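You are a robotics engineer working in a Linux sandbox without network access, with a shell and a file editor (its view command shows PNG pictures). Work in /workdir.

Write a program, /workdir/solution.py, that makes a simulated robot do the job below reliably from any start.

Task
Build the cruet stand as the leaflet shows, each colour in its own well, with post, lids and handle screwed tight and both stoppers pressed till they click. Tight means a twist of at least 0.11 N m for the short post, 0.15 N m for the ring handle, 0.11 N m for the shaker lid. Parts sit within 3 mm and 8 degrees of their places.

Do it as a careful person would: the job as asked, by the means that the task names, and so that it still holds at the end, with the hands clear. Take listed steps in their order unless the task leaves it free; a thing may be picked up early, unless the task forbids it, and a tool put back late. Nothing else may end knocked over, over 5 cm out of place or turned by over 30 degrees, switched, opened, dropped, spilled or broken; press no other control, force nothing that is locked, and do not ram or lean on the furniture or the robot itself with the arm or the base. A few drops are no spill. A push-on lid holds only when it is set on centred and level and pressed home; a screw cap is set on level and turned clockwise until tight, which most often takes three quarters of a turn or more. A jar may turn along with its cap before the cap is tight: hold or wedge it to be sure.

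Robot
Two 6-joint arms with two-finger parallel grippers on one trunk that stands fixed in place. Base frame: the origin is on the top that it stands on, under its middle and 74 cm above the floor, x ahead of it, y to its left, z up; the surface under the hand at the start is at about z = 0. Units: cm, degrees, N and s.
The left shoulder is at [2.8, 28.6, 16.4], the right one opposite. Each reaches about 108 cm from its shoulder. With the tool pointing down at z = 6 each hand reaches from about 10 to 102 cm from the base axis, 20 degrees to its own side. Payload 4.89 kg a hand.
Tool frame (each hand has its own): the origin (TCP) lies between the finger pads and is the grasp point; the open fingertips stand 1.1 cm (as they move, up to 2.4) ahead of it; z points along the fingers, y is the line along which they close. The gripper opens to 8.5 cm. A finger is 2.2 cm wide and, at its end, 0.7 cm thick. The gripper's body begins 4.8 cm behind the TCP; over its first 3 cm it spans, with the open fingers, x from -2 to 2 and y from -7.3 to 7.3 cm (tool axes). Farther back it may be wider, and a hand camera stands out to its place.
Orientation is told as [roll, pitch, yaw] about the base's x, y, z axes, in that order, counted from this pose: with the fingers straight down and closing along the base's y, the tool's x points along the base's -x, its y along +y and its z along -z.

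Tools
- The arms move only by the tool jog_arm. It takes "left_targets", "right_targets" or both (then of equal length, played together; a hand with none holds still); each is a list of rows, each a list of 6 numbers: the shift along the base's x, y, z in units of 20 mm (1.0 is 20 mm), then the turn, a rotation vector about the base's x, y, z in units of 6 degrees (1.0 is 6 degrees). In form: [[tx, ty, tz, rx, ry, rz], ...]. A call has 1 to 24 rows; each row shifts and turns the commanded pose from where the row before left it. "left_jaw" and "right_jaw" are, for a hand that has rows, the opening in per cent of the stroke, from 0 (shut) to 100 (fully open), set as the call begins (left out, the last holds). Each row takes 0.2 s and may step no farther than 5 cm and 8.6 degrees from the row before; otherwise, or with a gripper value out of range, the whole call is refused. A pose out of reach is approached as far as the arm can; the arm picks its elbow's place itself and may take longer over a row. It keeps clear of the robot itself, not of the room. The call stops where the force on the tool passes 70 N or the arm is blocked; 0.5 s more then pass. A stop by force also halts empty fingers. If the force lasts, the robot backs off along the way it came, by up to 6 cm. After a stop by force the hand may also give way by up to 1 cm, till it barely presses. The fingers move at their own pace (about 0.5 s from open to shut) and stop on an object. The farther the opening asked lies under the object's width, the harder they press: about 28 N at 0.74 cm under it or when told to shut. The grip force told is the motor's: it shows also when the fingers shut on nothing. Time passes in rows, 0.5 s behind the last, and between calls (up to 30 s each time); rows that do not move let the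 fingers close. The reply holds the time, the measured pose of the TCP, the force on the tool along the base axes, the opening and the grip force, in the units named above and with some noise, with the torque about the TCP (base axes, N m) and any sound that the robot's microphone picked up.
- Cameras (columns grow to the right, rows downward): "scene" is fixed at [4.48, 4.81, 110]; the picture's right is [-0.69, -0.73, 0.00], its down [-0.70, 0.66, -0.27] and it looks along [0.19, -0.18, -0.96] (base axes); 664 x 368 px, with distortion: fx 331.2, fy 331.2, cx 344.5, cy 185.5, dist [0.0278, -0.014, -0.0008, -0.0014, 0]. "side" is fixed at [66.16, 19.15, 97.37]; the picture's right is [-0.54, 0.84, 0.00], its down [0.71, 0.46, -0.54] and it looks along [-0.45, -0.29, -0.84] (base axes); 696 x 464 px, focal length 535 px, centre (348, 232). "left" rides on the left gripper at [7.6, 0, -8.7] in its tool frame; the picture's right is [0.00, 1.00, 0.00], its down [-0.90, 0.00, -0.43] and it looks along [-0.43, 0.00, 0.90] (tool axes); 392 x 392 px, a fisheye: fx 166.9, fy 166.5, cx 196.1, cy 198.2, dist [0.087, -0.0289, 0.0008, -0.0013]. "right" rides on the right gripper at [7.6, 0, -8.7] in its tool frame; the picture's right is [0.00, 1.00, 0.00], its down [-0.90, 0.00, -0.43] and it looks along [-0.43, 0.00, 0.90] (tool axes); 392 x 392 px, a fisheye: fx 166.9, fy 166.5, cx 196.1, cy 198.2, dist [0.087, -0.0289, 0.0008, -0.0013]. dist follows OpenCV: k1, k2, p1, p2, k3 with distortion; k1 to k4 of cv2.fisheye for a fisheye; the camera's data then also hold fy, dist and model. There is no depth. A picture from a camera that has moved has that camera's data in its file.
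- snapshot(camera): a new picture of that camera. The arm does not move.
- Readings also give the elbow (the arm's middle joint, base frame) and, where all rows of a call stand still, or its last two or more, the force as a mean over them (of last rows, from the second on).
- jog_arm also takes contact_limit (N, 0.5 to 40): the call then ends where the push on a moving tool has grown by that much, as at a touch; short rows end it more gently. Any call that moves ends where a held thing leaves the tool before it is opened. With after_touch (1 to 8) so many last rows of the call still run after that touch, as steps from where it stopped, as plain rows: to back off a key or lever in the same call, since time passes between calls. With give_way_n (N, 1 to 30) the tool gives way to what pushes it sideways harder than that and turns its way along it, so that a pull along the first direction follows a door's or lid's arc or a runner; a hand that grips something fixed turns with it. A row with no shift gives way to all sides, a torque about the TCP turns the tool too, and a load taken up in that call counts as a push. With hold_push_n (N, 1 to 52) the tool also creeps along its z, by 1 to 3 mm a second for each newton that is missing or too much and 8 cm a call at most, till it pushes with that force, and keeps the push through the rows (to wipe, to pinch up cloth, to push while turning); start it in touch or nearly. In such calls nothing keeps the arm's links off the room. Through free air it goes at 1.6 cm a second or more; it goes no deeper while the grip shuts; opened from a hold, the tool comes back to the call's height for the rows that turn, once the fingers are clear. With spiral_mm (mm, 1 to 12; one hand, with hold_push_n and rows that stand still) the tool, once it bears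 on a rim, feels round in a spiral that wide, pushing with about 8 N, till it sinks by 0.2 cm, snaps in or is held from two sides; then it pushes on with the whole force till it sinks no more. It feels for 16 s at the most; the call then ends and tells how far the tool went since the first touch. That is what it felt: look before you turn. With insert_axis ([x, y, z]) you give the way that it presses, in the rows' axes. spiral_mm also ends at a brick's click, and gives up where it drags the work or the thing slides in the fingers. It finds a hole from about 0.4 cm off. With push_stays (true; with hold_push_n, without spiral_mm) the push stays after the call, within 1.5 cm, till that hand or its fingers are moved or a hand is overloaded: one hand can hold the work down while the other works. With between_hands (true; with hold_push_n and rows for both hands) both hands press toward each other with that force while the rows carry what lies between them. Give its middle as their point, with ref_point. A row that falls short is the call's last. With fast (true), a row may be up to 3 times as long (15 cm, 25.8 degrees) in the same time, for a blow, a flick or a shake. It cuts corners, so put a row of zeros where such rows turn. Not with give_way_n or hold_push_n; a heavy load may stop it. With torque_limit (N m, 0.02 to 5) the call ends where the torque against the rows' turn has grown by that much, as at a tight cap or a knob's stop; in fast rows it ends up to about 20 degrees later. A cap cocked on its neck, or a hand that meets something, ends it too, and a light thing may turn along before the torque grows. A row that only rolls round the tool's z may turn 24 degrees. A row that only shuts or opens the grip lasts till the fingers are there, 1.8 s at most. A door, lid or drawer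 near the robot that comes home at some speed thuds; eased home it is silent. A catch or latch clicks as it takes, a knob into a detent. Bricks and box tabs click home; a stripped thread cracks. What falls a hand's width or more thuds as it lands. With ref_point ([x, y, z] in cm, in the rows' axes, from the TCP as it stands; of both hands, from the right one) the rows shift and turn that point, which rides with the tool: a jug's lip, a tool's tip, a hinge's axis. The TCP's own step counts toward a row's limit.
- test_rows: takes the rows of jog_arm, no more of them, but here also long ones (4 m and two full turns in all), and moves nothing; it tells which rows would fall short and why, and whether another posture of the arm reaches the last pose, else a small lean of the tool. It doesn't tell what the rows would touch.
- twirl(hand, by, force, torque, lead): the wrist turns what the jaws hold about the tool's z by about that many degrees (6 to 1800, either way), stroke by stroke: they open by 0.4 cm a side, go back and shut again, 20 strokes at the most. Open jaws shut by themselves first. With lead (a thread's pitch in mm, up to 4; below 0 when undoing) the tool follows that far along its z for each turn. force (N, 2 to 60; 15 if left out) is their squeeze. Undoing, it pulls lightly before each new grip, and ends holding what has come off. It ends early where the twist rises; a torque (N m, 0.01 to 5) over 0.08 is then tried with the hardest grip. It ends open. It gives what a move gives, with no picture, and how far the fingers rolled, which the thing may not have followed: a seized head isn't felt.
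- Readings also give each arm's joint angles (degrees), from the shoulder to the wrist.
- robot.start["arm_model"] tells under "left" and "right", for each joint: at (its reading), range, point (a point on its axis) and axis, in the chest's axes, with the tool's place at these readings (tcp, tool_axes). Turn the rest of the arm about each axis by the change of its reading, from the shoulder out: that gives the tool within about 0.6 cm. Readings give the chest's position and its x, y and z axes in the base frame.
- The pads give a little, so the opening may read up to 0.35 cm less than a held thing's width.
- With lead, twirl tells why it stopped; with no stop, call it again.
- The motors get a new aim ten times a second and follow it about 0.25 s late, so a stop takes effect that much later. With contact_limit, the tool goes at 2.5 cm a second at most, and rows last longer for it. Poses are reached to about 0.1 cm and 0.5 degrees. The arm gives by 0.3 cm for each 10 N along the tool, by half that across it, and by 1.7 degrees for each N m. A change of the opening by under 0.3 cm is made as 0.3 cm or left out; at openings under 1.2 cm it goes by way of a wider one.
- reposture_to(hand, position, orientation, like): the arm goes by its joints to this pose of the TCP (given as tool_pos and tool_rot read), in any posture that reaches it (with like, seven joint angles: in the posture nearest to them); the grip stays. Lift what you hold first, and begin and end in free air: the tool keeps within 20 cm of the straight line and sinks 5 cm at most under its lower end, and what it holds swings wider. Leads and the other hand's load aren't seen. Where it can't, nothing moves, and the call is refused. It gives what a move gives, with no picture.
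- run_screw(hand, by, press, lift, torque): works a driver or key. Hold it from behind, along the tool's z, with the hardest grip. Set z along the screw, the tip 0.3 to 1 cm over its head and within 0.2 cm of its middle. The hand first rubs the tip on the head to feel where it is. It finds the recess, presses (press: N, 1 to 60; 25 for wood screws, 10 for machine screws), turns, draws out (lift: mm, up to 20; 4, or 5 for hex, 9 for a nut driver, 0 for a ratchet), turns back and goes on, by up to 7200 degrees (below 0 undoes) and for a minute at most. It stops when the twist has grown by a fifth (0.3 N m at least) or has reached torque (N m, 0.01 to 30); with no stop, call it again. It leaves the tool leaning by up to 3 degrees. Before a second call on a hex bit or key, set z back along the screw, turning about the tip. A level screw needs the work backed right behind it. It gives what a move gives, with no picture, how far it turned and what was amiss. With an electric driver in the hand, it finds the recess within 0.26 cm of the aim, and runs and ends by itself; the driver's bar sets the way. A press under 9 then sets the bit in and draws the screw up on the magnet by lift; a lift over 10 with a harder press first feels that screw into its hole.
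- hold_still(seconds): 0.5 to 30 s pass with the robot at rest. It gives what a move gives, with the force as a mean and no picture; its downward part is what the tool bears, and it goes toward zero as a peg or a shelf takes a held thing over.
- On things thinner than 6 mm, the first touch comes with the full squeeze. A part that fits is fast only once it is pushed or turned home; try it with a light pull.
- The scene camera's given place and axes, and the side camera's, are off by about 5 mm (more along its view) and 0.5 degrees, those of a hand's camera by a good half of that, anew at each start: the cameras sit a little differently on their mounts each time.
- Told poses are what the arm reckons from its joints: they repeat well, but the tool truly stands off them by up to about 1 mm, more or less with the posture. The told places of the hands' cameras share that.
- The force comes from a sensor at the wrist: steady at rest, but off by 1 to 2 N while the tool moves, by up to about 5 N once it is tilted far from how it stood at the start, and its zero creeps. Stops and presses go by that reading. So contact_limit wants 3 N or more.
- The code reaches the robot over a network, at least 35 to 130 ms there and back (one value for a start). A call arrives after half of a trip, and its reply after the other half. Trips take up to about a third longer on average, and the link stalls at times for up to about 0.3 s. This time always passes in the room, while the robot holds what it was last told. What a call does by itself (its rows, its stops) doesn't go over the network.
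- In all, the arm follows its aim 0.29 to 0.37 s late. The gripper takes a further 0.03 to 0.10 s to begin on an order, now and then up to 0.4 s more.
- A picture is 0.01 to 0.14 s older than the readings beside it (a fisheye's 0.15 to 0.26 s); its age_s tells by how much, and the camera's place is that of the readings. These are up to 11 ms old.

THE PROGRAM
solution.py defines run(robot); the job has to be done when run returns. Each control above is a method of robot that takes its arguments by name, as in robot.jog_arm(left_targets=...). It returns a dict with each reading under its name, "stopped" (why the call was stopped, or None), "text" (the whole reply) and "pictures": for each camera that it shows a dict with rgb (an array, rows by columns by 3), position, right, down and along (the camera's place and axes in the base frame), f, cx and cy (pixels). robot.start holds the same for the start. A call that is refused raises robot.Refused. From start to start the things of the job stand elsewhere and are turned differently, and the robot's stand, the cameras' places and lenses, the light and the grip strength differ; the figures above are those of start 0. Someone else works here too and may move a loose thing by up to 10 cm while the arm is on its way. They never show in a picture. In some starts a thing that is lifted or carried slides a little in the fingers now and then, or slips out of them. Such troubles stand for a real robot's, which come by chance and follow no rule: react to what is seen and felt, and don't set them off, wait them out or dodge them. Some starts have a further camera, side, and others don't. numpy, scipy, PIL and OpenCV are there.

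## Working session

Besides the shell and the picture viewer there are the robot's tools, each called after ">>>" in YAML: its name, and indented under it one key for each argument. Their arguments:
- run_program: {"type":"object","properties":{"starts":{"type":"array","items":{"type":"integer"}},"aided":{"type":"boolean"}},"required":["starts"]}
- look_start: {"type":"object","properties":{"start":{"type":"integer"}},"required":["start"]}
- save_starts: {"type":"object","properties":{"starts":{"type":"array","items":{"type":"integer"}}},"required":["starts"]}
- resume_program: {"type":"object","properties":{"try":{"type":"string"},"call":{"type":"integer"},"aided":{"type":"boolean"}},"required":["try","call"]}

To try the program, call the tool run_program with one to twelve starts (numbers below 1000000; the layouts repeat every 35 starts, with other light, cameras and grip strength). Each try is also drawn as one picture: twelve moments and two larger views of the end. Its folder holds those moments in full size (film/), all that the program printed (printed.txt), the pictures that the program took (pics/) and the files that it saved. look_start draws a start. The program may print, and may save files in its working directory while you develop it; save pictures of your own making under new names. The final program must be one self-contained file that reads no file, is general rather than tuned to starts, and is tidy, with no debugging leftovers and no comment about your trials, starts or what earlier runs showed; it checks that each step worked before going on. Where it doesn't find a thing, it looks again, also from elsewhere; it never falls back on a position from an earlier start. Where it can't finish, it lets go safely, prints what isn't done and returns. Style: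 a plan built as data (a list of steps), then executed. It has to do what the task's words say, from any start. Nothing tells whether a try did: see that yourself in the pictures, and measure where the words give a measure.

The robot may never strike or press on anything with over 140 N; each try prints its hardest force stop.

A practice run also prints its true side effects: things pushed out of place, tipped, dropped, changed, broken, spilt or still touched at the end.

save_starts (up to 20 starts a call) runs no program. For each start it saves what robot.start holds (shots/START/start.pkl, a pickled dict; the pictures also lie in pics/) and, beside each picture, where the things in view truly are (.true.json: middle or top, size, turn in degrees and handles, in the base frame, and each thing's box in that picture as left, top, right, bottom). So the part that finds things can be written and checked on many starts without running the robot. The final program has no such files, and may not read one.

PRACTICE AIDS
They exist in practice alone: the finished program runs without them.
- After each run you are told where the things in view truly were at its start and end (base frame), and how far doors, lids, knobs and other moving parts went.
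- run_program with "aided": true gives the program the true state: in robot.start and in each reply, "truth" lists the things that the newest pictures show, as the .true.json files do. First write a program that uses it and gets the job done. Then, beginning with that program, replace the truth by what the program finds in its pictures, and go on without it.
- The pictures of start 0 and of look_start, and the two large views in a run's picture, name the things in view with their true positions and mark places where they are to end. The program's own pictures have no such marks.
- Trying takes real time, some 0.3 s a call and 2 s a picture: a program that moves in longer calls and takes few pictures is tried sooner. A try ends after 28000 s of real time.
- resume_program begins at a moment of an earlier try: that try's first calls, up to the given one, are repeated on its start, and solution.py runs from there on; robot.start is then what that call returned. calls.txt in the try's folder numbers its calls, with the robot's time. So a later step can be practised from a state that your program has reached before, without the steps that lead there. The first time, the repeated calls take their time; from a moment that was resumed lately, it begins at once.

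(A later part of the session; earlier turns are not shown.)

```bash
cd /workdir; cat src/40* src/45*
```

```text
# ----------------------------------------------------------------------------- reading the pictures

def blur(image, sigma):
    return cv2.GaussianBlur(image, (0, 0), sigma).reshape(image.shape)


def against_mat(rgb):
    """Log red/green, log blue/green and log brightness of each pixel, less those of the green mat round it."""
    light = np.log(rgb.astype(np.float32) + 10)
    tint = np.dstack([blur(light[..., c] - light[..., 1], 0.6) for c in (0, 2)] + [light[..., 1]])
    green = (tint[..., 0] < -0.03) & (tint[..., 0] + tint[..., 1] < -0.14) & (tint[..., 1] > -0.5) & (tint[..., 2] > 4)
    mat = whole = np.median(tint[green], 0) if green.sum() > 500 else np.float32([-0.13, -0.22, 5.1])
    for tolerance in (0.12, 0.07):
        off = tint - mat
        bare = ((np.hypot(off[..., 0], off[..., 1]) < tolerance) & (np.abs(off[..., 2]) < 0.55)).astype(np.float32)[..., None]
        mat = (blur(tint * bare, 9) + 0.02 * whole) / (blur(bare, 9) + 0.02)
    return tint - mat


def colour_maps(tint):
    """For each colour of the parts: 1 where a pixel has it, 0 on the mat, about a half on anything else."""
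    red, blue, light = np.moveaxis(tint, 2, 0)
    hue, strength = np.degrees(np.arctan2(blue, red)), np.hypot(red, blue)
    foreign = np.clip(ramp(strength, 0.02, 0.14) + ramp(light, 0.15, 0.5) + ramp(-light, 0.3, 0.8), 0, 1)
    coloured, dark = ramp(strength, 0.04, 0.08), ramp(-light, 0.15, 0.5)
    grey = np.maximum(ramp(hue, 0, 25) * ramp(-hue, -88, -70) * ramp(-strength, -0.45, -0.33), 1 - coloured)
    warm = ramp(-hue, -25, -5) * ramp(hue, -58, -45) * coloured
    deep = warm * ramp(red - 0.4 * light, 0.38, 0.55)
    shares = {'grey': grey, 'white': grey * (1 - dark), 'wood': warm * (1 - 0.5 * deep), 'red': deep,
              'yellow': ramp(-hue, 42, 55) * coloured, 'blue': ramp(hue, 62, 76) * coloured}
    maps = {name: foreign * (0.5 + 0.5 * share) for name, share in shares.items()}
    thin_and_dark = ramp(np.minimum(-light, blur(light, 2.0) - light), 0.08, 0.25)      # steel that mirrors the mat
    maps['grey'] = np.maximum(maps['grey'], thin_and_dark * ramp(-strength, -0.3, -0.2))
    return {**maps, 'black': np.maximum(0.5 * foreign, dark * ramp(-strength, -0.35, -0.25)), 'mat': 1 - foreign}


class View:
    """One picture of a hand's fisheye camera."""

    def __init__(self, picture, mount, balls, solids):
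        """`mount` corrects the camera's told place; the balls and solids (the robot) block the sight."""
        self.told = Pose(picture['position'], np.stack([picture[k] for k in ('right', 'down', 'along')], 1))
        self.camera = self.told @ mount
        self.focus, self.centre = np.array([picture['f'], picture['fy']]), np.array([picture['cx'], picture['cy']])
        self.lens = np.r_[picture['dist'][::-1], 1]
        self.tint = against_mat(picture['rgb'])
        self.maps = colour_maps(self.tint)
        self.shape = self.tint.shape[:2]
        self.shadows = {}

        offset = (np.indices(self.shape)[::-1].transpose(1, 2, 0) - self.centre) / self.focus
        radius, angles = np.linalg.norm(offset, axis=2) + 1e-9, np.linspace(0, 1.3, 200)
        angle = np.interp(radius, angles * np.polyval(self.lens, angles ** 2), angles)
        self.rays = np.dstack([offset * (np.sin(angle) / radius)[..., None], np.cos(angle)]) @ self.camera.R.T
        robot = self.behind_balls(balls) | self.behind(solids, 0.8)
        robot |= ndimage.binary_dilation(ndimage.binary_dilation(robot, iterations=6, mask=self.tint[..., 2] < -0.6))
        self.free = ndimage.binary_opening((radius * self.focus[0] < self.shape[0] / 2 - 8) & ~robot, iterations=3)

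    def pixels(self, points, camera=None):
        camera = camera or self.camera
        local = (points - camera.p) @ camera.R
        across = np.hypot(local[..., 0], local[..., 1]) + 1e-9
        angle = np.minimum(np.arctan2(across, local[..., 2]), 1.5)
        return local[..., :2] * (angle * np.polyval(self.lens, angle ** 2) / across)[..., None] * self.focus + self.centre

    def sample(self, image, points):
        """The image at a two-dimensional array of points in the room."""
        return cv2.remap(image.astype(np.float32), self.pixels(points).astype(np.float32), None, cv2.INTER_LINEAR)

    def worth(self, points):
        """The weight of this view at these points: high from near by and from straight above."""
        offset = self.camera.p - points
        return (40 * offset[..., 2] / (offset ** 2).sum(-1)) ** 2

    def behind_balls(self, balls):
        offset = balls[:, :3] - self.camera.p
        reach = (offset ** 2).sum(1) - balls[:, 3] ** 2
        offset = offset[reach > 0] / np.sqrt(reach[reach > 0])[:, None]
        hit = (self.rays[::2, ::2].astype(np.float32) @ offset.T.astype(np.float32)).max(2) > 1
        return cv2.dilate(cv2.resize(hit.astype(np.uint8), self.shape[::-1], interpolation=cv2.INTER_NEAREST), np.ones((5, 5))) > 0

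    def behind(self, solids, margin):
        mask = np.zeros(self.shape, np.uint8)
        for solid in solids:
            points = solid.skin(margin)
            points = points[unit(points - self.camera.p) @ self.camera.R[:, 2] > 0.1]
            if len(points) > 2:
                cv2.fillConvexPoly(mask, cv2.convexHull(np.round(self.pixels(points) * 8).astype(np.int32)), 1, shift=3)
        return mask > 0

    def clear_of(self, things):
        """The pixels that show neither the robot nor any of these things."""
        clear = self.free.copy()
        for thing in things:
            if thing.pose is not None:
                if thing.pose not in self.shadows:
                    self.shadows[thing.pose] = self.behind(thing.solids(), 0.01 * np.linalg.norm(thing.pose.p - self.camera.p))
                clear &= ~self.shadows[thing.pose]
        return clear

    def over(self, deck):
        """This view with the bare top of a thing taken for mat."""
        top, view = self.behind(deck.solids()[:1], 0), copy(self)
        if (top & self.free).any():
            off = (self.tint - np.median(self.tint[top & self.free], 0)) * [1, 1, 0.3]
            foreign = np.where(top, ramp(np.linalg.norm(off, axis=2), 0.04, 0.14), 1)
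            view.maps = {colour: share * foreign for colour, share in self.maps.items()}
        view.free = self.free & ~self.behind(deck.solids()[1:], 0.3)
        return view

    def keep_to(self, outline):
        """Gives up the pixels that look past the table's convex outline."""
        ground = self.camera.p[:2] + self.rays[..., :2] * (self.camera.p[2] / np.maximum(-self.rays[..., 2:], 0.01))
        self.free &= inside(outline, ground) > 0.7


def inside(outline, points):
    """How deep the points lie within a convex outline that runs counter-clockwise."""
    sides = unit(np.roll(outline, -1, 0) - outline)
    normals = np.stack([-sides[:, 1], sides[:, 0]], 1)
    return (points[..., :2] @ normals.T - (outline * normals).sum(1)).min(-1)


def circle(x, y, radius, z, step=15.0):
    return heading(np.arange(0.0, 360, step)) * radius + [x, y, z]


def plane(centre, radius, step, z):
    """A square of points, with x along the columns and y along the rows."""
    ticks = np.arange(-int(radius / step), int(radius / step) + 1) * step
    x, y = np.meshgrid(centre[0] + ticks, centre[1] + ticks)
    return np.dstack([x, y, np.full_like(x, z)])


def fuse(views, masks, colour, points):
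    """How well each point is seen at all (0 to 1), and that times the mean of a colour's map over the views."""
    total = np.zeros(points.shape[:2] + (2,), np.float32)
    for view, mask in zip(views, masks):
        total += view.sample(np.dstack([mask, view.maps[colour] * mask]), points) * view.worth(points)[..., None]
    return np.moveaxis(total / (total[..., :1] + 0.08), 2, 0)


def table_outline(views):
    points = plane([35, 0], 90, 1.0, 0)
    seen, mat = fuse(views, [v.free for v in views], 'mat', points)
    bare = ndimage.binary_opening((mat > 0.7 * seen) & (seen > 0.25), iterations=2)
    labels, _ = ndimage.label(ndimage.binary_dilation(bare, iterations=2))
    sizes = np.bincount(labels[bare], minlength=1)
    hull = cv2.convexHull(points[bare & (sizes[labels] > 0.1 * sizes.max())][:, :2].astype(np.float32), clockwise=False)
    return cv2.approxPolyDP(hull, 0.5, True)[:, 0].astype(float)


class Figure:
    """A part resting in one way, to be matched against views by its silhouette."""

    def __init__(self, kind, rest):
        solids = sorted((s.moved(rest) for s in kind.look or kind.solids), key=lambda s: round(s.pose.p[2], 1))
        skin = np.concatenate([s.skin(0) for s in solids])
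        lying = abs(rest.R[2, 2]) < 0.7
        self.middle = (skin.min(0) + skin.max(0)) / 2 if lying else at_height(rest.p, solids[0].pose.p[2])
        self.rest = rest.shifted(-self.middle)
        self.patches = [(s.colour, s.skin(0) - self.middle) for s in solids]
        self.patches += [('mat', self.rest(circle(x, y, r, 0.2))) for x, y, r in kind.holes]
        self.colours = sorted({s.colour for s in solids})
        self.radius = np.linalg.norm((skin - self.middle)[:, :2], axis=1).max()
        self.round = kind.width > 0 and not (lying or kind.holes)

    def silhouettes(self, eye, yaws, step):
        """Yaws x rows x columns x colours: the part as an eye sees it on the level of its middle."""
        turns, outlines = Rotation.from_euler('z', np.c_[yaws], degrees=True).as_matrix(), []
        for _, points in self.patches:
            points = points @ turns.transpose(0, 2, 1)
            outlines.append((eye + (points - eye) * eye[2] / np.maximum(eye[2] - points[..., 2:], eye[2] / 3))[..., :2] / step)
        softness = 0.003 * np.linalg.norm(eye) / step + 0.4
        pad = int(max(np.abs(o).max() for o in outlines) + 2 * softness + 1)
        side = 2 * pad + 1
        drawn, labels = np.zeros((len(yaws), 4 * side, 4 * side), np.uint8), {c: k + 1 for k, c in enumerate(self.colours)}
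        for (colour, _), outline in zip(self.patches, outlines):
            for image, corners in zip(drawn, np.round(((outline + pad) * 4 + 1.5) * 16).astype(np.int32)):
                cv2.fillConvexPoly(image, cv2.convexHull(corners), labels.get(colour, 0), shift=4)
        strips = [cv2.resize(np.float32(np.concatenate(drawn) == k), None, fx=0.25, fy=0.25, interpolation=cv2.INTER_AREA)
                  for k in labels.values()]
        return blur(np.dstack(strips), softness).reshape(len(yaws), side, side, -1)

    def gains(self, view, mask, centre, reach, step, yaws):
        """Over rows, columns and yaws: the gain in this view, the most it could be, and that if nothing were hidden."""
        drawn = self.silhouettes(view.camera.p - centre, yaws, step)
        side, square = drawn.shape[1], drawn.sum(3) ** 2
        layers = np.dstack([mask] + [view.maps[colour] * mask for colour in self.colours])
        layers = view.sample(layers, plane(centre, (int(reach / step) + side / 2) * step, step, centre[2]))
        windows = np.lib.stride_tricks.sliding_window_view(layers, (side, side), (0, 1))
        most = np.tensordot(windows[:, :, 0], square, ((2, 3), (1, 2)))
        found = np.tensordot(windows[:, :, 1:], drawn, ((2, 3, 4), (3, 1, 2)))
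        return np.array([2 * found - most, most, 0 * most + square.sum((1, 2))]) * step ** 2


class Match:
    """A guess at a part's pose that is narrowed down, level by level.

    gain: the area of the right colour that the part explains, less the mat that it would cover;
    quality: the gain as a share of the most it could be; seen: the share of the part that was in sight.
    """

    def __init__(self, figure, centre, reach, yaw=0.0, swing=180.0):
        self.figure, self.centre, self.reach, self.yaw, self.swing = figure, at_height(centre, figure.middle[2]), reach, yaw, swing
        self.step = max(figure.radius / 16, 0.3)
        self.gain = self.quality = self.seen = 0.0

    @property
    def pose(self):
        return Pose(self.centre, turn(UP, self.yaw)) @ self.figure.rest

    def narrow(self, views, masks):
        figure, step = self.figure, self.step
        near = plane(self.centre, figure.radius, figure.radius / 3, self.centre[2])
        worth = np.array([v.worth(self.centre) * v.sample(v.free, near).mean() for v in views]) + 1e-6
        best = np.argsort(-worth)[:6]
        pitch = min(np.degrees(1.5 * step / figure.radius), 15)
        yaws = [0.0] if figure.round else self.yaw + np.arange(-int(self.swing / pitch), int(self.swing / pitch) + 1) * pitch
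        gain, most, whole = sum(figure.gains(views[i], masks[i], self.centre, self.reach, step, yaws) * worth[i] for i in best)
        row, column, k = top = np.unravel_index(gain.argmax(), gain.shape)
        self.centre = self.centre + np.array([column - len(gain) // 2, row - len(gain) // 2, 0]) * step
        self.yaw, self.reach, self.swing, self.step = yaws[k], 2.1 * step, 1.6 * pitch, step / 2
        self.gain = gain[top] / (worth[best].sum() + 0.05)
        self.quality, self.seen = gain[top] / max(most[top], 1e-3), most[top] / whole[top]


def best_match(views, masks, matches):
    for _ in range(3):
        for match in matches:
            match.narrow(views, masks)
        matches.sort(key=lambda m: -m.gain)
        matches = [m for m in matches if m.gain >= matches[0].gain - 0.3 * abs(matches[0].gain)]
    return matches[0] if matches else None


def guesses(views, masks, kind, ways, centre, reach):
    """Matches that start from the strongest blobs of the part's colour."""
    main = max(kind.look or kind.solids, key=lambda s: s.area)
    size = min(np.sqrt(main.area) / 2, 5.0)
    points = plane(centre, reach, 0.5, ways[0].p[2] + min(main.pose.p[2], 2.0) * kind.stands)
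    colour = blur(fuse(views, masks, main.colour, points)[1], 1.4 * size)
    peaks = (colour == ndimage.maximum_filter(colour, int(4 * size) + 3)) & (colour > max(0.1, 0.25 * colour.max()))
    places = points[peaks][np.argsort(-colour[peaks])][:3 if size > 2 else 8]
    figures = [Figure(kind, rest) for rest in ways]
    swing, share = (35, 1.0) if kind is LEAFLET else (180, 1.0 if kind is HANDLE else 0.4)
    return [Match(figure, place, share * figure.radius + 1, 0, swing) for place in places for figure in figures]
# ----------------------------------------------------------------------------- measuring the foot and the plate

def nudged(pose, change):
    """The pose after a small shift (cm) and turn (degrees) in its own frame."""
    return pose @ Pose(change[:3], Rotation.from_rotvec(change[3:6], degrees=True).as_matrix())


@dataclass
class Fit:
    pose: Pose
    mount: Pose
    in_sight: float     # edge points that nothing hides, in each view
    close: float        # those of them that the picture shows where the model has them
    play: float         # how far the pose is left open (cm)

    @property
    def agrees(self):
        return self.close > max(12, 0.55 * self.in_sight)


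class Rim:
    """The upper edges of the foot or the plate. They stand out in a channel of the tint, or, in glare, in its red."""

    def __init__(self, kind, channel):
        self.channel, self.height = channel, 2 * kind.solids[0].half[2]
        inner = np.array([LENGTH / 2 - CORNER, WIDTH / 2 - CORNER, 0])
        points, normals = [], []
        for angle in range(0, 360, 90):
            out, along = heading(angle), heading(angle + 90)
            for t in np.linspace(-1, 1, 24):
                points.append(inner * (out + along * t) + out * CORNER)
                normals.append(out)
        for x, y, r in kind.holes:
            ring = circle(0, 0, 1, 0, 360 / round(9 * r))
            points += list(ring * r + [x, y, 0])
            normals += list(-ring)
        self.points, self.normals = np.array(points) + UP * self.height, np.array(normals)

    def sightings(self, view, mask, camera, pose, reach):
        """Edge points of the model, their normals, and the rays (camera frame) on which the picture shows them;
        and how many points it could have shown."""
        facing = ((pose.inverse()(camera.p) - self.points) * self.normals).sum(1) > 0
        points, step = self.points - np.outer(facing, UP) * self.height, 0.04
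        offsets = np.arange(-reach - 0.2, reach + 0.21, step)
        lines = view.camera(camera.inverse()(pose(points[:, None] + self.normals[:, None] * offsets[:, None])))
        drops = -ndimage.gaussian_filter1d(view.sample(view.tint, lines), 3, axis=1, order=1) / step
        drop = np.where(drops[..., self.channel].max(1, keepdims=True) > 0.15, drops[..., self.channel], drops[..., 0])
        k, rows = drop[:, 4:-4].argmax(1) + 4, np.arange(len(points))
        before, peak, after = drop[rows, k - 1], drop[rows, k], drop[rows, k + 1]
        clear = view.sample(mask, lines).min(1) > 0.99
        good = clear & (peak > 0.12) & (peak >= np.maximum(before, after))
        shift = offsets[k] + step * (after - before) / (4 * peak - 2 * before - 2 * after + 1e-9)
        rays = camera.inverse()(pose(points + self.normals * shift[:, None]))
        return points[good], self.normals[good], rays[good], clear.sum()

    def fit(self, views, masks, pose, slack=(1, 1, 0, 0, 0, 6), mount=None, reach=0.9):
        """Fits the pose, within its slack, and if a mount is given that too."""
        spread = np.r_[slack, 0.1, np.array([0.3, 0.3, 0.3, 0.3, 0.3, 0.3]) * (mount is not None)]

        def placed(x):
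            x = x * spread
            cameras = [view.camera if mount is None else view.told @ nudged(mount, x[7:]) for view in views]
            return nudged(pose, x), cameras, x[6]

        def misfit(x):
            at, cameras, fringe = placed(x)
            gaps = []
            for camera, (points, normals, rays, _) in zip(cameras, seen):
                eye = at.inverse() @ camera
                rays = rays @ eye.R.T
                hits = eye.p + rays * ((points[:, 2] - eye.p[2]) / rays[:, 2])[:, None]
                gaps.append((((hits - points) * normals).sum(1) - fringe) / (0.003 * np.linalg.norm(eye.p) + 0.03))
            return np.concatenate(gaps + [x])

        x = np.zeros(13)
        for span in (reach, 0.45, 0.25):
            at, cameras, _ = placed(x)
            seen = [self.sightings(view, mask, camera, at, span) for view, mask, camera in zip(views, masks, cameras)]
            best = optimize.least_squares(misfit, x, loss='cauchy', f_scale=span * 3, max_nfev=30)
            x = best.x
        close = (np.abs(best.fun[:-13]) < 1).sum() / len(views)
        play = spread[0] * np.sqrt(np.linalg.eigvalsh(np.linalg.inv(best.jac.T @ best.jac + 0.01 * np.eye(13))[:2, :2])[-1])
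        return Fit(placed(x)[0], mount and nudged(mount, (x * spread)[7:]), np.mean([s[3] for s in seen]), close, play)


FOOT_RIM, PLATE_RIM = Rim(FOOT, 0), Rim(PLATE, 1)


def well_contrast(views, masks, pose):
    """How much darker the wells' rims are than the wood round them, if the foot lies like this."""
    found = []
    for view, mask in zip(views, masks):
        for x, y, r in WELLS.values():
            rings = pose(np.array([circle(x, y, r + d, FOOT_TOP) for d in (0.35, 0.05, -0.05, -0.15, -0.25)]))
            light = view.sample(view.tint[..., 2], rings)
            found += list(np.minimum(light[0] - light[1:].min(0), 0.3)[view.sample(mask, rings).min(0) > 0.99])
    return np.mean(found or [0])
```

```bash
cd /workdir; cat src/50* src/60*
```

```text
# ----------------------------------------------------------------------------- moving an arm

LINK_GAP = 2.6          # kept between the arm's links and the things
PARKED = [np.array([psi, -25, 85, 60, 90, 0.0]) for psi in (-35, -70, 0, 70)]


class Trouble(Exception):
    """Something did not work; the step may be tried again."""


class Blocked(Trouble):
    """An arm did not get where it was sent."""


def lowest(balls):
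    return (balls[..., 2] - balls[..., 3]).min(-1)


def ball_gap(a, b):
    d = np.linalg.norm(a[..., :, None, :3] - b[..., None, :, :3], axis=-1)
    return (d - a[..., :, None, 3] - b[..., None, :, 3]).min((-1, -2))


class Arm:
    def __init__(self, cell, side):
        start = cell.robot.start
        self.cell, self.side, self.other = cell, side, None
        self.kin = Kinematics(start['arm_model'][side], np.array(start['chest position']))
        self.load = None        # the thing in the fingers
        self.hold = None        # its pose in the tool frame
        self.span = 0.0         # its width between the pads
        self.read(start)
        self.aim = self.pose    # what the arm was last told; rows count from there

    def read(self, reply):
        def value(key):
            return np.array(reply[f'{self.side}_{key}'])

        self.pose = Pose(value('tool_pos'), Rotation.from_euler('xyz', value('tool_rot'), degrees=True).as_matrix() @ DOWN)
        self.q = np.delete(value('joint angles'), 2)
        self.width, self.force, self.torque = float(value('width')), value('wrist_force'), value('wrist_torque')

    @property
    def load_pose(self):
        return self.pose @ self.hold

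    def tool_for(self, load_pose):
        return load_pose @ self.hold.inverse()

    def slid(self, depth):
        """Takes note that the load hangs this much lower than was thought."""
        self.hold = self.pose.inverse() @ self.load_pose.shifted(-UP * depth)

    # -- plain moves

    def rows(self, poses):
        steps = [a.step_to(b) for a, b in zip([self.aim] + poses, poses)]
        return {f'{self.side}_targets': [[*map(float, d / 2), *map(float, w / 6)] for d, w in steps]}

    def jog(self, poses, opening=None, **options):
        """Plays a row for each pose. True if a limit among the options ended them."""
        if opening is not None:
            options[f'{self.side}_jaw'] = float(np.clip(100 * opening / STROKE, 0, 100))
        while poses:
            way, poses = [self.aim] + poses[:24], poses[24:]
            reply = self.cell.call('jog_arm', **self.rows(way[1:]), **options)
            why = reply['stopped'] or 'out of reach' * ('out of reach' in reply['text'])
            self.aim = self.pose if why or 'contact_limit' in options else way[-1]
            if 'lies on the row' in reply['text']:
                passed = [pose for a, b in zip(way, way[1:]) for pose in a.line_to(b, 0.04, 0.5)]
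                self.aim = min(passed, key=self.pose.distance)
            parted = 'left the tool' in why
            if self.load and (parted or self.width < self.span / 2):
                part, part.last = self.load, self.load_pose.p
                self.load = self.hold = None
                self.cell.fallen.add(part.kind)
                raise Trouble(f'the {part.name} has slipped out of the fingers')
            if 'asked' in why:
                return True
            if parted:
                ahead, *rest = way[min(1 + np.argmin([self.pose.distance(x) for x in way]), len(way) - 1):]
                poses = self.pose.line_to(ahead, 3.0, 7.0) + rest + poses
            elif why:
                raise Blocked(f'the {self.side} arm stopped: {why}')
        return False

    def go(self, goal, pace=3.0, rest=0, **options):
        return self.jog(self.aim.line_to(goal, pace, 7.0) + [goal] * rest, **options)

    def shift(self, d, pace=3.0, rest=0, **options):
        return self.go(self.aim.shifted(d), pace, rest, **options)

    def touch(self, depth, force=4.5, pace=0.2):
        return self.shift(-UP * depth, pace, contact_limit=force)

    def approach(self, goal):
        if self.go(goal, 0.8, contact_limit=6):
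            raise Trouble(f'the {self.side} hand met something on its way')

    def descend(self, goal):
        """Goes over the goal, then straight down to it, heeding any touch on the way."""
        over = Pose(at_height(goal.p, max(goal.p[2], self.aim.p[2])), goal.R)
        if self.aim.distance(over) > 0.3:
            self.go(over, rest=1)
        self.approach(goal)

    def roll(self, deg, pace=22.0, sink=0.0, **options):
        """Turns about the tool's z (clockwise from above), sinking along it meanwhile."""
        z, shares = self.aim.R[:, 2], np.linspace(0, 1, 1 + int(np.ceil(abs(deg) / pace)))[1:]
        return self.jog([self.aim.turned(z, deg * t).shifted(z * sink * t) for t in shares], **options)

    def grip(self, opening):
        self.jog([self.aim] * 2, opening)

    def rest(self):
        self.jog([self.aim] * 2)

    def settle(self, goal):
        """Goes to a pose, and shifts for what the tool's slight lean there does to the load's lower end."""
        self.go(goal, rest=2)
        lean = np.cross(np.radians(self.pose.step_to(goal)[1]), self.load_pose.p - self.pose.p)
        if np.linalg.norm(lean) > 0.03:
            self.shift(lean, rest=1)

    # -- looking ahead

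    def outline(self, q):
        p, R, links = self.kin.chain(np.atleast_2d(q))
        return np.concatenate([links, carried(palm_balls(STROKE / 2), p, R)], 1)

    def gaps(self, q, opening, beside=None, spare=(), cruising=False):
        """Kinds of gap x sets of joint angles: the cm that are free beyond what is safe.

        `beside` is the other arm's posture. The fingers may touch the things in `spare`.
        """
        gaps = np.tile((self.kin.slack(q) - 3) / 4, (14, 1))
        ok = gaps[0] > -0.5
        if not ok.any():
            return gaps
        p, R, links = self.kin.chain(q[ok])
        fingers, palm = carried(finger_balls(opening), p, R), carried(palm_balls(opening), p, R)
        beside = self.other.q if beside is None else beside
        solids, other = self.cell.solids(), self.other.outline(beside if beside.ndim == 1 else beside[ok])
        if cruising and self.load:
            palm = np.concatenate([palm, carried(self.load.balls(self.hold), p, R)], 1)
        hand = np.concatenate([fingers[:, ::6], palm], 1)
        outer = np.concatenate([links[:, 15:], hand], 1)
        gaps[1:12, ok] = [clearance(fingers, self.cell.solids(spare)) - 0.1, clearance(palm, solids) - 0.4,
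                          clearance(links, solids) - LINK_GAP, lowest(palm) - 0.4, lowest(links[:, 28:]) - 2.0,
                          clearance(outer, self.cell.pedestals) - 1.9, clearance(fingers, self.cell.pedestals) - 3.65,
                          ball_gap(links[:, 28:], links[:, :11]) - 2.2,
                          np.minimum(ball_gap(links[:, 11:15], other), ball_gap(outer, other)) - 2.9,
                          ball_gap(hand, links[:, :11]) - 2.7, ball_gap(palm, links[:, 15:23]) - 1.0]
        if cruising:
            gaps[12:, ok] = [lowest(hand) - self.cell.cruise + 1.0, clearance(hand, solids) - 1.2]
        return gaps

    def room(self, q, opening, start=None, **options):
        """The least gap for each set of joint angles; a gap that is too small at `start` is forgiven near there."""
        gaps = self.gaps(q, opening, **options)
        if start is not None:
            nearness = ramp(-np.abs(q - start).max(1), -40, -15)
            gaps += np.clip(0.2 - self.gaps(start[None], opening, **options), 0, 3.5) * np.nan_to_num(nearness)
        return gaps.min(0)

    def room_to_lift(self, q, part, beside):
        """The gap between the arms' upper links and a part that is lifted straight up."""
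        column = np.concatenate([part.balls(part.pose.shifted(UP * h)) for h in range(0, 21, 4)])
        return np.minimum(ball_gap(self.kin.chain(q)[2][:, :11], column), ball_gap(self.other.outline(beside), column))

    def joints(self, poses):
        return self.kin.joints(np.array([x.p for x in poses]), np.array([x.R for x in poses]))

    def rate(self, ways, opening, **options):
        """The least room along each of several equally long lists of poses, and their joint angles."""
        q = self.joints([pose for way in ways for pose in way])
        room = self.room(q, opening, **options).reshape(len(ways), -1).min(1)
        q = q.reshape(len(ways), -1, 6)
        room[np.abs(np.diff(q, axis=1)).max((1, 2), initial=0) > 100] = -99
        return room, q

    def lifted(self, pose, floor, opening):
        """The pose, raised if need be till hand and load are above `floor`."""
        balls = np.concatenate([finger_balls(opening), palm_balls(opening)] + ([self.load.balls(self.hold)] if self.load else []))
        return pose.shifted(UP * max(0.0, floor - (pose(balls[:, :3])[:, 2] - balls[:, 3]).min()))

    def rise(self, extra=0.0):
        self.go(self.lifted(Pose(at_height(self.aim.p, self.pose.p[2]), self.aim.R), self.cell.cruise + extra, self.width))

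    def crossings(self, start, end, opening, thorough):
        """Yields safe ways through the air from one posture to another, as lists of legs."""
        def leg(a, b):
            return np.linspace(a, b, 2 + int(np.abs(a - b).max() / 2))

        def safe(a, b):
            return all(self.room(q, opening, start, cruising=True).min() > -0.1 for q in (leg(a, b)[::8], leg(a, b)))

        def length(*stops):
            return np.linalg.norm(np.diff([start, *stops, end], axis=0) * [3, 3, 2, 1, 1, 0.5], axis=1).sum()

        middle = (start + end) / 2
        if not thorough:
            for via in (middle, np.r_[middle[0], PARKED[0][1:5], middle[5]], np.r_[middle[0], 5, 70, 75, 90, middle[5]]):
                if safe(start, via) and safe(via, end):
                    yield [np.concatenate([leg(start, via), leg(via, end)[1:]])]
            return
        low, high = np.minimum(start, end) - [30, 35, 40, 40, 30, 20], np.maximum(start, end) + [30, 15, 20, 30, 30, 20]
        vias = np.random.default_rng(0).uniform(low, high, (300, 6))
        vias = sorted(vias[self.room(vias, opening, cruising=True) > 1.5], key=length)[:50]
        pairs = itertools.product([v for v in vias if safe(start, v)], [v for v in vias if safe(v, end)])
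        for a, b in sorted(pairs, key=lambda pair: length(*pair))[:30]:
            if safe(a, b):
                yield [leg(start, a), leg(a, b), leg(b, end)]

    def route(self, goal, opening, then=()):
        """Legs of joint angles to the goal: up, across and down. None if no safe way is found."""
        things, refusals = self.cell.things.values(), 0
        for extra, thorough in [(cm, False) for cm in (0, 4, 10, 18, 28)] + [(0, True), (6, True)]:
            a, b = (self.lifted(x, self.cell.cruise + extra, opening) for x in (self.pose, goal))
            up, down = self.joints([self.pose] + self.pose.line_to(a, 2, 5)), self.joints([b] + b.line_to(goal, 2, 5))
            if self.room(np.concatenate([up, down]), min(opening, self.width), self.q, spare=things).min() > -0.3:
                for across in itertools.islice(self.crossings(up[-1], down[0], opening, thorough), 3):
                    if self.accepted(np.concatenate(across + [down[-1:]]), then):
                        return [up, *across, down]
                    refusals += 1
            if refusals > 5:
                break
        return None

    def poses(self, q):
        return [Pose(p, R) for p, R in zip(*self.kin.chain(q)[:2])]

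    def accepted(self, q, then):
        """Asks the controller whether it would follow these joint angles and then the given poses."""
        picks = np.unique(np.linspace(0, len(q) - 2, 22 - len(then)).round().astype(int))
        poses = self.poses(q[[*picks, -1]]) + list(then)
        try:
            return 'short' not in self.cell.robot.test_rows(**self.rows(poses))['text']
        except self.cell.robot.Refused:
            return False

    def follow(self, legs, goal, opening):
        """Drives along legs of joint angles, easing in and out of each."""
        poses = []
        for q in legs:
            fine = self.poses(q)
            cost = [max(np.linalg.norm(d) / 4.4, np.linalg.norm(w) / 7.6)
                    for d, w in (a.step_to(b) for a, b in zip(fine, fine[1:]))]
            along = np.concatenate([[0], np.cumsum(cost)])
            if along[-1] > 0.01:
                n = int(np.ceil(along[-1] + 1.2))
                pace = np.minimum(1.0, 0.4 + 0.6 * np.minimum(np.arange(n), np.arange(n)[::-1]))
                marks = np.cumsum(pace) / pace.sum() * along[-1]
                poses += self.poses(np.stack([np.interp(marks, along, joint) for joint in q.T], 1))
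        try:
            self.jog(poses + [goal] * 2, opening)
        except Blocked:
            passed = [self.pose] + poses[:np.argmin([self.pose.distance(x) for x in poses])][::-1]
            self.jog([x for a, b in zip(passed, passed[1:]) for x in a.line_to(b, 4.0, 7.0)])
            raise

    def travel(self, goal, opening=None, then=()):
        """Goes to the goal by a safe way; False, with nothing moved, if there is none."""
        legs = self.route(goal, self.width if opening is None else opening, then)
        if legs is None:
            return False
        self.follow(legs, goal, opening)
        return True

    def park(self, posture):
        if np.abs(self.q - posture)[:5].max() > 3 and not self.travel(self.poses(posture[None])[0]):
            raise Trouble(f'the {self.side} arm finds no way out')
# ----------------------------------------------------------------------------- the robot in its room

class Cell:
    """The two arms and what is known about the things round them."""

    def __init__(self, robot):
        self.robot = robot
        self.things = {name: Thing(name) for name in KINDS}
        self.foot, self.plate = self.things['foot'], self.things['plate']
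        self.foot.fitted = True
        self.arms = [Arm(self, 'left'), Arm(self, 'right')]
        self.arms[0].other, self.arms[1].other = self.arms[::-1]
        self.pedestals = [rod(at_height(a.kin.base, 0), a.kin.base + UP * 6, 7.0) for a in self.arms]
        self.outline = None     # of the table
        self.wall = max(66.0, max(a.pose.p[0] for a in self.arms) + 9)
        self.cruise = 13.5      # hands and loads travel above the tallest part
        self.fallen = set()     # kinds of part that may now rest in any way
        self.heard = ''
        self.whim = 0.0         # how much chance has to say in a choice, so that a failure is not repeated
        self.dice = np.random.default_rng(0)

    def call(self, name, **arguments):
        try:
            reply = getattr(self.robot, name)(**arguments)
        except self.robot.Refused as refusal:
            raise Trouble(f'refused: {refusal}') from refusal
        for arm in self.arms:
            arm.read(reply)
        self.heard += reply['text']
        return reply

    @property
    def stand(self):
        return [thing for thing in self.things.values() if thing.fitted]

    @property
    def deck(self):
        """The uppermost board of the stand."""
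        return self.plate if self.plate.fitted else self.foot

    @property
    def missing(self):
        return [t for t in self.things.values() if t.pose is None and all(arm.load is not t for arm in self.arms)]

    def move_stand(self, old, new):
        """Takes note that the piece of the stand that was thought to be at `old` is at `new`."""
        change = new @ old.inverse()
        for thing in self.stand:
            thing.pose = change @ thing.pose

    def solids(self, without=()):
        solids = TRUNK + [box([self.wall, self.wall + 10], [-150, 150], [0, 150])]
        if self.things['leaflet'].pose is None:
            solids.append(box([44, self.wall], [-45, 45], [0, 27]))
        return solids + [s for thing in self.things.values() if thing not in without for s in thing.solids()]

    def from_shoulders(self, points):
        return np.min([np.linalg.norm((points - arm.kin.base)[..., :2], axis=-1) for arm in self.arms], 0)

    def free_spots(self, part, radius, count=8):
        """Bare places on the table near the stand, with room for the fingers all round."""
        spots = plane([36, 0], 50, 2.0, 0).reshape(-1, 3)
        spots = spots[(inside(self.outline, spots) > radius + 5) & (self.from_shoulders(spots) > 25)]
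        gap = clearance(beads(spots, spots + UP * 16, radius, 5), self.solids([part]))
        cost = 12 * np.maximum(0, 6.5 - gap) + 4 * np.maximum(0, 28 - self.from_shoulders(spots))
        cost += 3 * np.maximum(0, 24 - np.linalg.norm(spots, axis=1)) + 0.2 * np.abs(spots[:, 1])
        cost += 0.3 * np.linalg.norm(spots - self.foot.pose.p, axis=1)
        chosen = []
        for i in np.argsort(cost):
            if gap[i] > 2.5 and len(chosen) < count and all(np.linalg.norm(spots[i] - c) > 7 for c in chosen):
                chosen.append(spots[i])
        return chosen

    def parkings(self, arm):
        """Postures out of the way that this arm can swing to, the one it is in first."""
        def swings_to(posture):
            q = np.linspace(np.r_[arm.q[0], posture[1:]], posture, 25)
            gaps = clearance(arm.kin.chain(q)[2][:, :6], self.solids())
            return gaps.min() >= min(LINK_GAP, gaps[0])

        postures = [p for p in PARKED if swings_to(p)] or [np.r_[arm.q[0], PARKED[0][1:]]]
        return sorted(postures, key=lambda p: np.abs(arm.q - p)[:5].max() > 3)

    def choices(self, ways, opening, spare=(), arms=None, bonus=0.0, lifts=None):
        """Yields (arm, the other arm's posture, index) for the safe ones among lists of tool poses, best first."""
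        found = []
        for rank in range(len(PARKED)):
            for arm in arms or self.arms:
                for beside in self.parkings(arm.other)[rank:rank + 1]:
                    room, q = arm.rate(ways, opening, beside=beside, spare=spare)
                    if lifts and room.max() > 0:
                        room[room > 0] = np.minimum(room[room > 0], arm.room_to_lift(q[room > 0, -1], lifts, beside) / 4)
                    score = np.minimum(room, 1.0) + bonus - 0.3 * rank - 0.002 * np.abs(q[:, :, 5]).max(1)
                    score -= 0.004 * np.abs(q[:, 0, 2] - 110) + 0.15 * (np.abs(arm.other.q - beside)[:5].max() > 3)
                    score -= self.whim * (self.dice.random(len(score)) + self.dice.random())
                    found += [(score[i], arm, beside, i) for i in np.nonzero(room > 0)[0]]
            found.sort(key=lambda c: -c[0])
            while found and (found[0][0] > 0.1 or rank == len(PARKED) - 1):
                yield found.pop(0)[1:]
```

```bash
cd /workdir; cat src/70* 
```

```text
# ----------------------------------------------------------------------------- looking

LOOKOUTS = ((26, 52), (50, 38), (44, 10), (22, 10), (6, 20))
LARGE = ('leaflet', 'foot', 'block', 'plate', 'vinegar', 'oil')


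class Eyes:
    """Finds the things with the hands' cameras and keeps the cell's knowledge of them true."""

    def __init__(self, cell):
        self.cell, self.things = cell, cell.things
        self.mounts = {arm: Pose([0, 0, 0]) for arm in cell.arms}
        self.calibrated = set()
        self.stand_moved = False

    # -- taking pictures

    def shoot(self, arm, hide_load=True):
        arm.rest()
        picture = self.cell.robot.snapshot(camera=arm.side)['pictures'][arm.side]
        balls, solids = [], TRUNK + self.cell.pedestals
        for each in self.cell.arms:
            own = each is arm
            hand = np.concatenate([finger_balls(each.width), palm_balls(each.width)[:-4 if own else None]])
            balls.append(np.c_[each.pose(hand[:, :3]), hand[:, 3] + 0.15])
            balls.append(each.kin.chain(each.q[None])[2][0, :-8 if own else None] + [0, 0, 0, 0.6])
            if each.load and hide_load:
                solids = solids + [s.moved(each.load_pose) for s in each.load.kind.solids]
        view = View(picture, self.mounts[arm], np.concatenate(balls), solids)
        view.arm = arm
        if self.cell.outline is not None and hide_load:
            view.keep_to(self.cell.outline)
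        return view

    def look_from(self, arm, eye):
        """A list with the view down from this place, or an empty one if the arm can't get there."""
        tilts = (0,) if arm.load else (25, 10)
        poses = [Pose(eye - R @ CAMERA, R) for R in (tool_axes(yaw, tilt) for tilt in tilts for yaw in YAWS)]
        room, q = arm.rate([[pose] for pose in poses], arm.width, cruising=True)
        cost = np.abs(q[:, 0] - arm.q).sum(1) + 80 * (np.arange(len(poses)) // len(YAWS))
        for i in [i for i in np.argsort(cost) if room[i] > 0.3][:3]:
            if arm.travel(poses[i]):
                return [self.shoot(arm)]
        return []

    def first_views(self):
        """Views that need no swing of a shoulder, which could sweep over a part not yet seen."""
        views = []
        for arm in self.cell.arms:
            arm.shift(UP * max(1.0, 34 - arm.pose.p[2]))
        for arm in self.cell.arms:
            swing, mirror = arm.q[0], arm.kin.mirror
            for radius, tilt in ((42, 5), (20, 25)):
                place = arm.kin.base + (heading(swing) * radius + heading(swing + 90) * arm.kin.side) * mirror
                arm.travel(Pose(at_height(place, 33), tool_axes(swing * mirror[1], tilt)))
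                views.append(self.shoot(arm))
        return views

    def views_of_table(self, shift=0.0):
        views = []
        for arm in self.cell.arms:
            arm.other.park(self.cell.parkings(arm.other)[0])
            for x, y in LOOKOUTS:
                views += self.look_from(arm, np.array([x + shift, (shift - y) * arm.kin.mirror[1], 41.0]))
        return views

    def views_round(self, place):
        views = []
        for arm in sorted(self.cell.arms, key=lambda a: np.linalg.norm(place - a.kin.base) + 30 * bool(a.load)):
            if len(views) < 2:
                arm.other.park(self.cell.parkings(arm.other)[0])
                for angle in (60, 180, 300):
                    views += self.look_from(arm, at_height(place + heading(angle) * 9, 37))
        return views

    # -- finding things

    def masks(self, views, *shown):
        return [view.clear_of([t for t in self.things.values() if t not in shown]) for view in views]

    def ways_of(self, thing, deck=None):
        """How a thing may rest on the table, or on a deck."""
        ways = thing.kind.resting_ways(thing.kind in self.cell.fallen)
        if deck is None:
            return ways
        in_well = [Pose(UP * WELL_FLOOR)] * (thing.name in WELLS)
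        return [way.shifted(UP * deck.solids()[0].skin(0)[:, 2].max()) for way in ways] + in_well

    def identify(self, views, things, centre=(35, 0), reach=70, deck=None):
        """Places these things anew; the one that explains the most of the pictures is placed first."""
        hope, fresh, beneath = {}, {}, [deck, self.cell.foot] if deck is self.cell.deck else [deck]
        for thing in things:
            thing.pose, hope[thing] = None, 1.3 * sum(s.area for s in thing.kind.solids)
        while hope:
            thing = max(hope, key=hope.get)
            if thing not in fresh:
                masks, ways = self.masks(views, *beneath), self.ways_of(thing, deck)
                fresh[thing] = best_match(views, masks, guesses(views, masks, thing.kind, ways, centre, reach))
                hope[thing] = fresh[thing].gain if fresh[thing] else 0
                continue
            if hope.pop(thing) > 1 and fresh[thing].quality > 0.3:
                thing.pose, fresh = fresh[thing].pose, {}

    def match_again(self, views, thing, reach=1.2, swing=15):
        """Matches the thing, or the whole stand if it is the foot, near its recorded pose."""
        group = self.cell.stand if thing is self.cell.foot else [thing]
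        solids = [s.moved(thing.pose.inverse()) for member in group for s in member.solids()]
        figure = Figure(Kind(solids) if len(group) > 1 else thing.kind, thing.pose)
        return best_match(views, self.masks(views, *group), [Match(figure, figure.middle, reach, 0, swing)])

    def survey(self):
        views = self.first_views()
        self.identify(views, [self.things[name] for name in LARGE])
        views += self.views_of_table()
        outline = table_outline(views)
        for view in views:
            view.keep_to(outline)
        self.identify(views, self.things.values())
        if self.cell.foot.pose is None:
            raise Trouble('the foot is not in sight')
        self.cell.outline, self.cell.wall = outline, outline[:, 0].max()
        self.calibrate()
        for view in views:
            view.camera = view.told @ self.mounts[view.arm]
        self.identify(views, [t for t in self.things.values() if t is not self.cell.foot and t.kind is not LEAFLET])

    def loose(self):
        return [t for t in self.things.values() if t.pose is not None and not t.fitted and t.kind is not LEAFLET]

    def search(self):
        """Looks for what is missing: round where it was, over the whole table, and, if it fell, on other things."""
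        if self.stand_moved:
            self.find_stand()
        for thing in self.cell.missing:
            if thing.pose is None and thing.last is not None:
                near = [t for t in self.cell.missing if t.last is not None and np.linalg.norm(t.last - thing.last) < 25]
                self.identify(self.views_round(thing.last), near, thing.last, 26)
        for shift in (0.0, 5.0):
            if any(thing.kind not in (LEAFLET, BLOCK) for thing in self.cell.missing):
                self.identify(self.views_of_table(shift), self.cell.missing)
            for deck in (self.cell.deck, self.things['block']):
                fallen = [thing for thing in self.cell.missing if thing.kind in self.cell.fallen]
                if fallen and deck.pose is not None:
                    self.identify([view.over(deck) for view in self.views_round(deck.pose.p)], fallen, deck.pose.p, 11, deck)

    def review(self):
        """Places the stand and every loose thing anew."""
        self.find_stand()
        self.identify(self.views_of_table(), self.loose() + self.cell.missing)

    def lose(self, *things):
        for thing in things:
            if thing.fitted:
                self.stand_moved = True
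            else:
                thing.last, thing.pose = thing.pose.p, None
        raise Trouble(f'no longer in its place: {", ".join(thing.name for thing in things)}')

    def doubt(self, view, part, match):
        """Gives up the plan for a part that this view shows to rest in another way than was thought."""
        rivals = [Match(Figure(part.kind, rest), part.middle, 2.5) for rest in self.ways_of(part)]
        rival = best_match([view], self.masks([view], part), rivals)
        alike = rival.pose.R[:, 2] @ match.pose.R[:, 2] > 0.9
        if not alike and min(rival.seen, match.seen) > 0.85 and rival.quality > 0.5 and rival.gain > 1.2 * max(match.gain, 0) + 0.5:
            part.pose = rival.pose
            raise Trouble(f'the {part.name} does not rest as it seemed to')

    def check(self, arm, place, part=None, view=None):
        """Makes sure that the things round a place are still there. True if the part was among those seen."""
        view, gone, seen = view or self.shoot(arm), [], []
        for thing in [thing for thing in self.loose() if not thing.perched] + [self.cell.foot]:
            middle = thing.middle
            sight, top = view.camera.p - middle, max(t.top for t in (self.cell.stand if thing.fitted else [thing]))
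            if np.linalg.norm((middle - place)[:2]) < 20 and sight[2] > 0.8 * np.hypot(*sight[:2]) and view.camera.p[2] > 1.3 * top + 2:
                match = self.match_again([view], thing)
                if thing is part and thing.kind.rolls:
                    self.doubt(view, thing, match)
                drift = np.linalg.norm(match.pose(UP * thing.kind.height / 2) - middle)
                if match.quality < -0.1 or drift > 1.5:
                    gone += [thing] * bool(self.match_again([view], thing, 0, 0).seen > 0.5)
                elif match.quality > 0.25 and match.seen > (0.15 if thing is part else 0.6) and not thing.fitted:
                    thing.pose = match.pose
                    seen.append(thing)
        if gone:
            self.lose(*gone)
        return part in seen

    def look_over(self, arm, part):
        views = self.look_from(arm, at_height(part.middle, self.cell.cruise + 15))
        return any(self.check(arm, part.middle, part, view) for view in views)

    # -- measuring the stand

    def calibrate(self):
        """Finds how each camera sits on its hand, from views of the foot's edges with the wrist turned all round."""
        foot = self.cell.foot
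        for arm in [arm for arm in self.cell.arms if arm not in self.calibrated]:
            arm.other.park(self.cell.parkings(arm.other)[0])
            swing, views = arm.joints([Pose(foot.pose.p + UP * 16, DOWN)])[0, 0], []
            for roll, offset in ((-135, [0, 4, 16]), (-45, [5, -4, 20]), (45, [0, -4, 20]), (135, [5, 4, 16])):
                R = tool_axes((np.nan_to_num(swing) - roll) * arm.kin.mirror[1])
                if arm.travel(Pose(foot.pose.p + R @ DOWN @ offset, R)):
                    views.append(self.shoot(arm))
            if len(views) > 2:
                masks = self.masks(views, foot)
                fit = FOOT_RIM.fit(views, masks, foot.pose, (3, 3, 0, 0, 0, 9), self.mounts[arm], 1.3)
                if fit.close < 0.75 * fit.in_sight or fit.close < 40:
                    self.lose(foot)
                for view in views:
                    view.camera = view.told @ fit.mount
                foot.pose = max(fit.pose, fit.pose.turned(UP, 180), key=lambda p: well_contrast(views, masks, p))
                self.mounts[arm] = fit.mount
                self.calibrated.add(arm)
        if not self.calibrated:
            raise Trouble('no hand gets a close view of the foot')

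    def fit_stand(self, views, ignore=0.0):
        """Corrects the stand's pose, if by more than `ignore`, by its upper edges. False if the views leave it open."""
        if not views:
            return False
        top = self.cell.deck
        fit = (PLATE_RIM if top.kind is PLATE else FOOT_RIM).fit(views, self.masks(views, self.cell.foot, top), top.pose)
        if not fit.agrees and fit.in_sight > 20:
            self.lose(self.cell.foot)
        firm = fit.agrees and fit.play < 0.075
        if firm and fit.pose.distance(top.pose) > ignore:
            self.cell.move_stand(top.pose, fit.pose)
        return firm

    def measure_stand(self, arm, ignore=0.0):
        view = self.shoot(arm)
        firm = self.fit_stand([view], ignore)
        self.check(arm, self.cell.foot.pose.p, view=view)
        return firm

    def look_at_stand(self):
        """Measures the stand from straight above, with the nearer hand."""
        place = self.cell.foot.pose.p
        for arm in sorted(self.cell.arms, key=lambda a: np.linalg.norm(place - a.pose.p)):
            if self.fit_stand(self.look_from(arm, at_height(place, self.cell.cruise + 13))):
                return

    def find_stand(self):
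        foot = self.cell.foot
        views = self.views_round(foot.pose.p)
        match = self.match_again(views, foot, 13, 50) if views else None
        if not match or match.quality < 0.4:
            raise Trouble('the stand is not in sight')
        self.cell.move_stand(foot.pose, match.pose)
        self.fit_stand(views)
        self.stand_moved = False

    def measure_plate(self, arm):
        """Corrects how the plate is turned in the fingers."""
        view = self.shoot(arm, hide_load=False)
        fit = PLATE_RIM.fit([view], [view.free], arm.load_pose, slack=(0.1, 0.1, 0.1, 1, 1, 9))
        if fit.close < 40:
            raise Trouble('the plate does not hang as it was taken')
        arm.hold = arm.pose.inverse() @ arm.load_pose.turned(UP, wrap(fit.pose.yaw - arm.load_pose.yaw))
```

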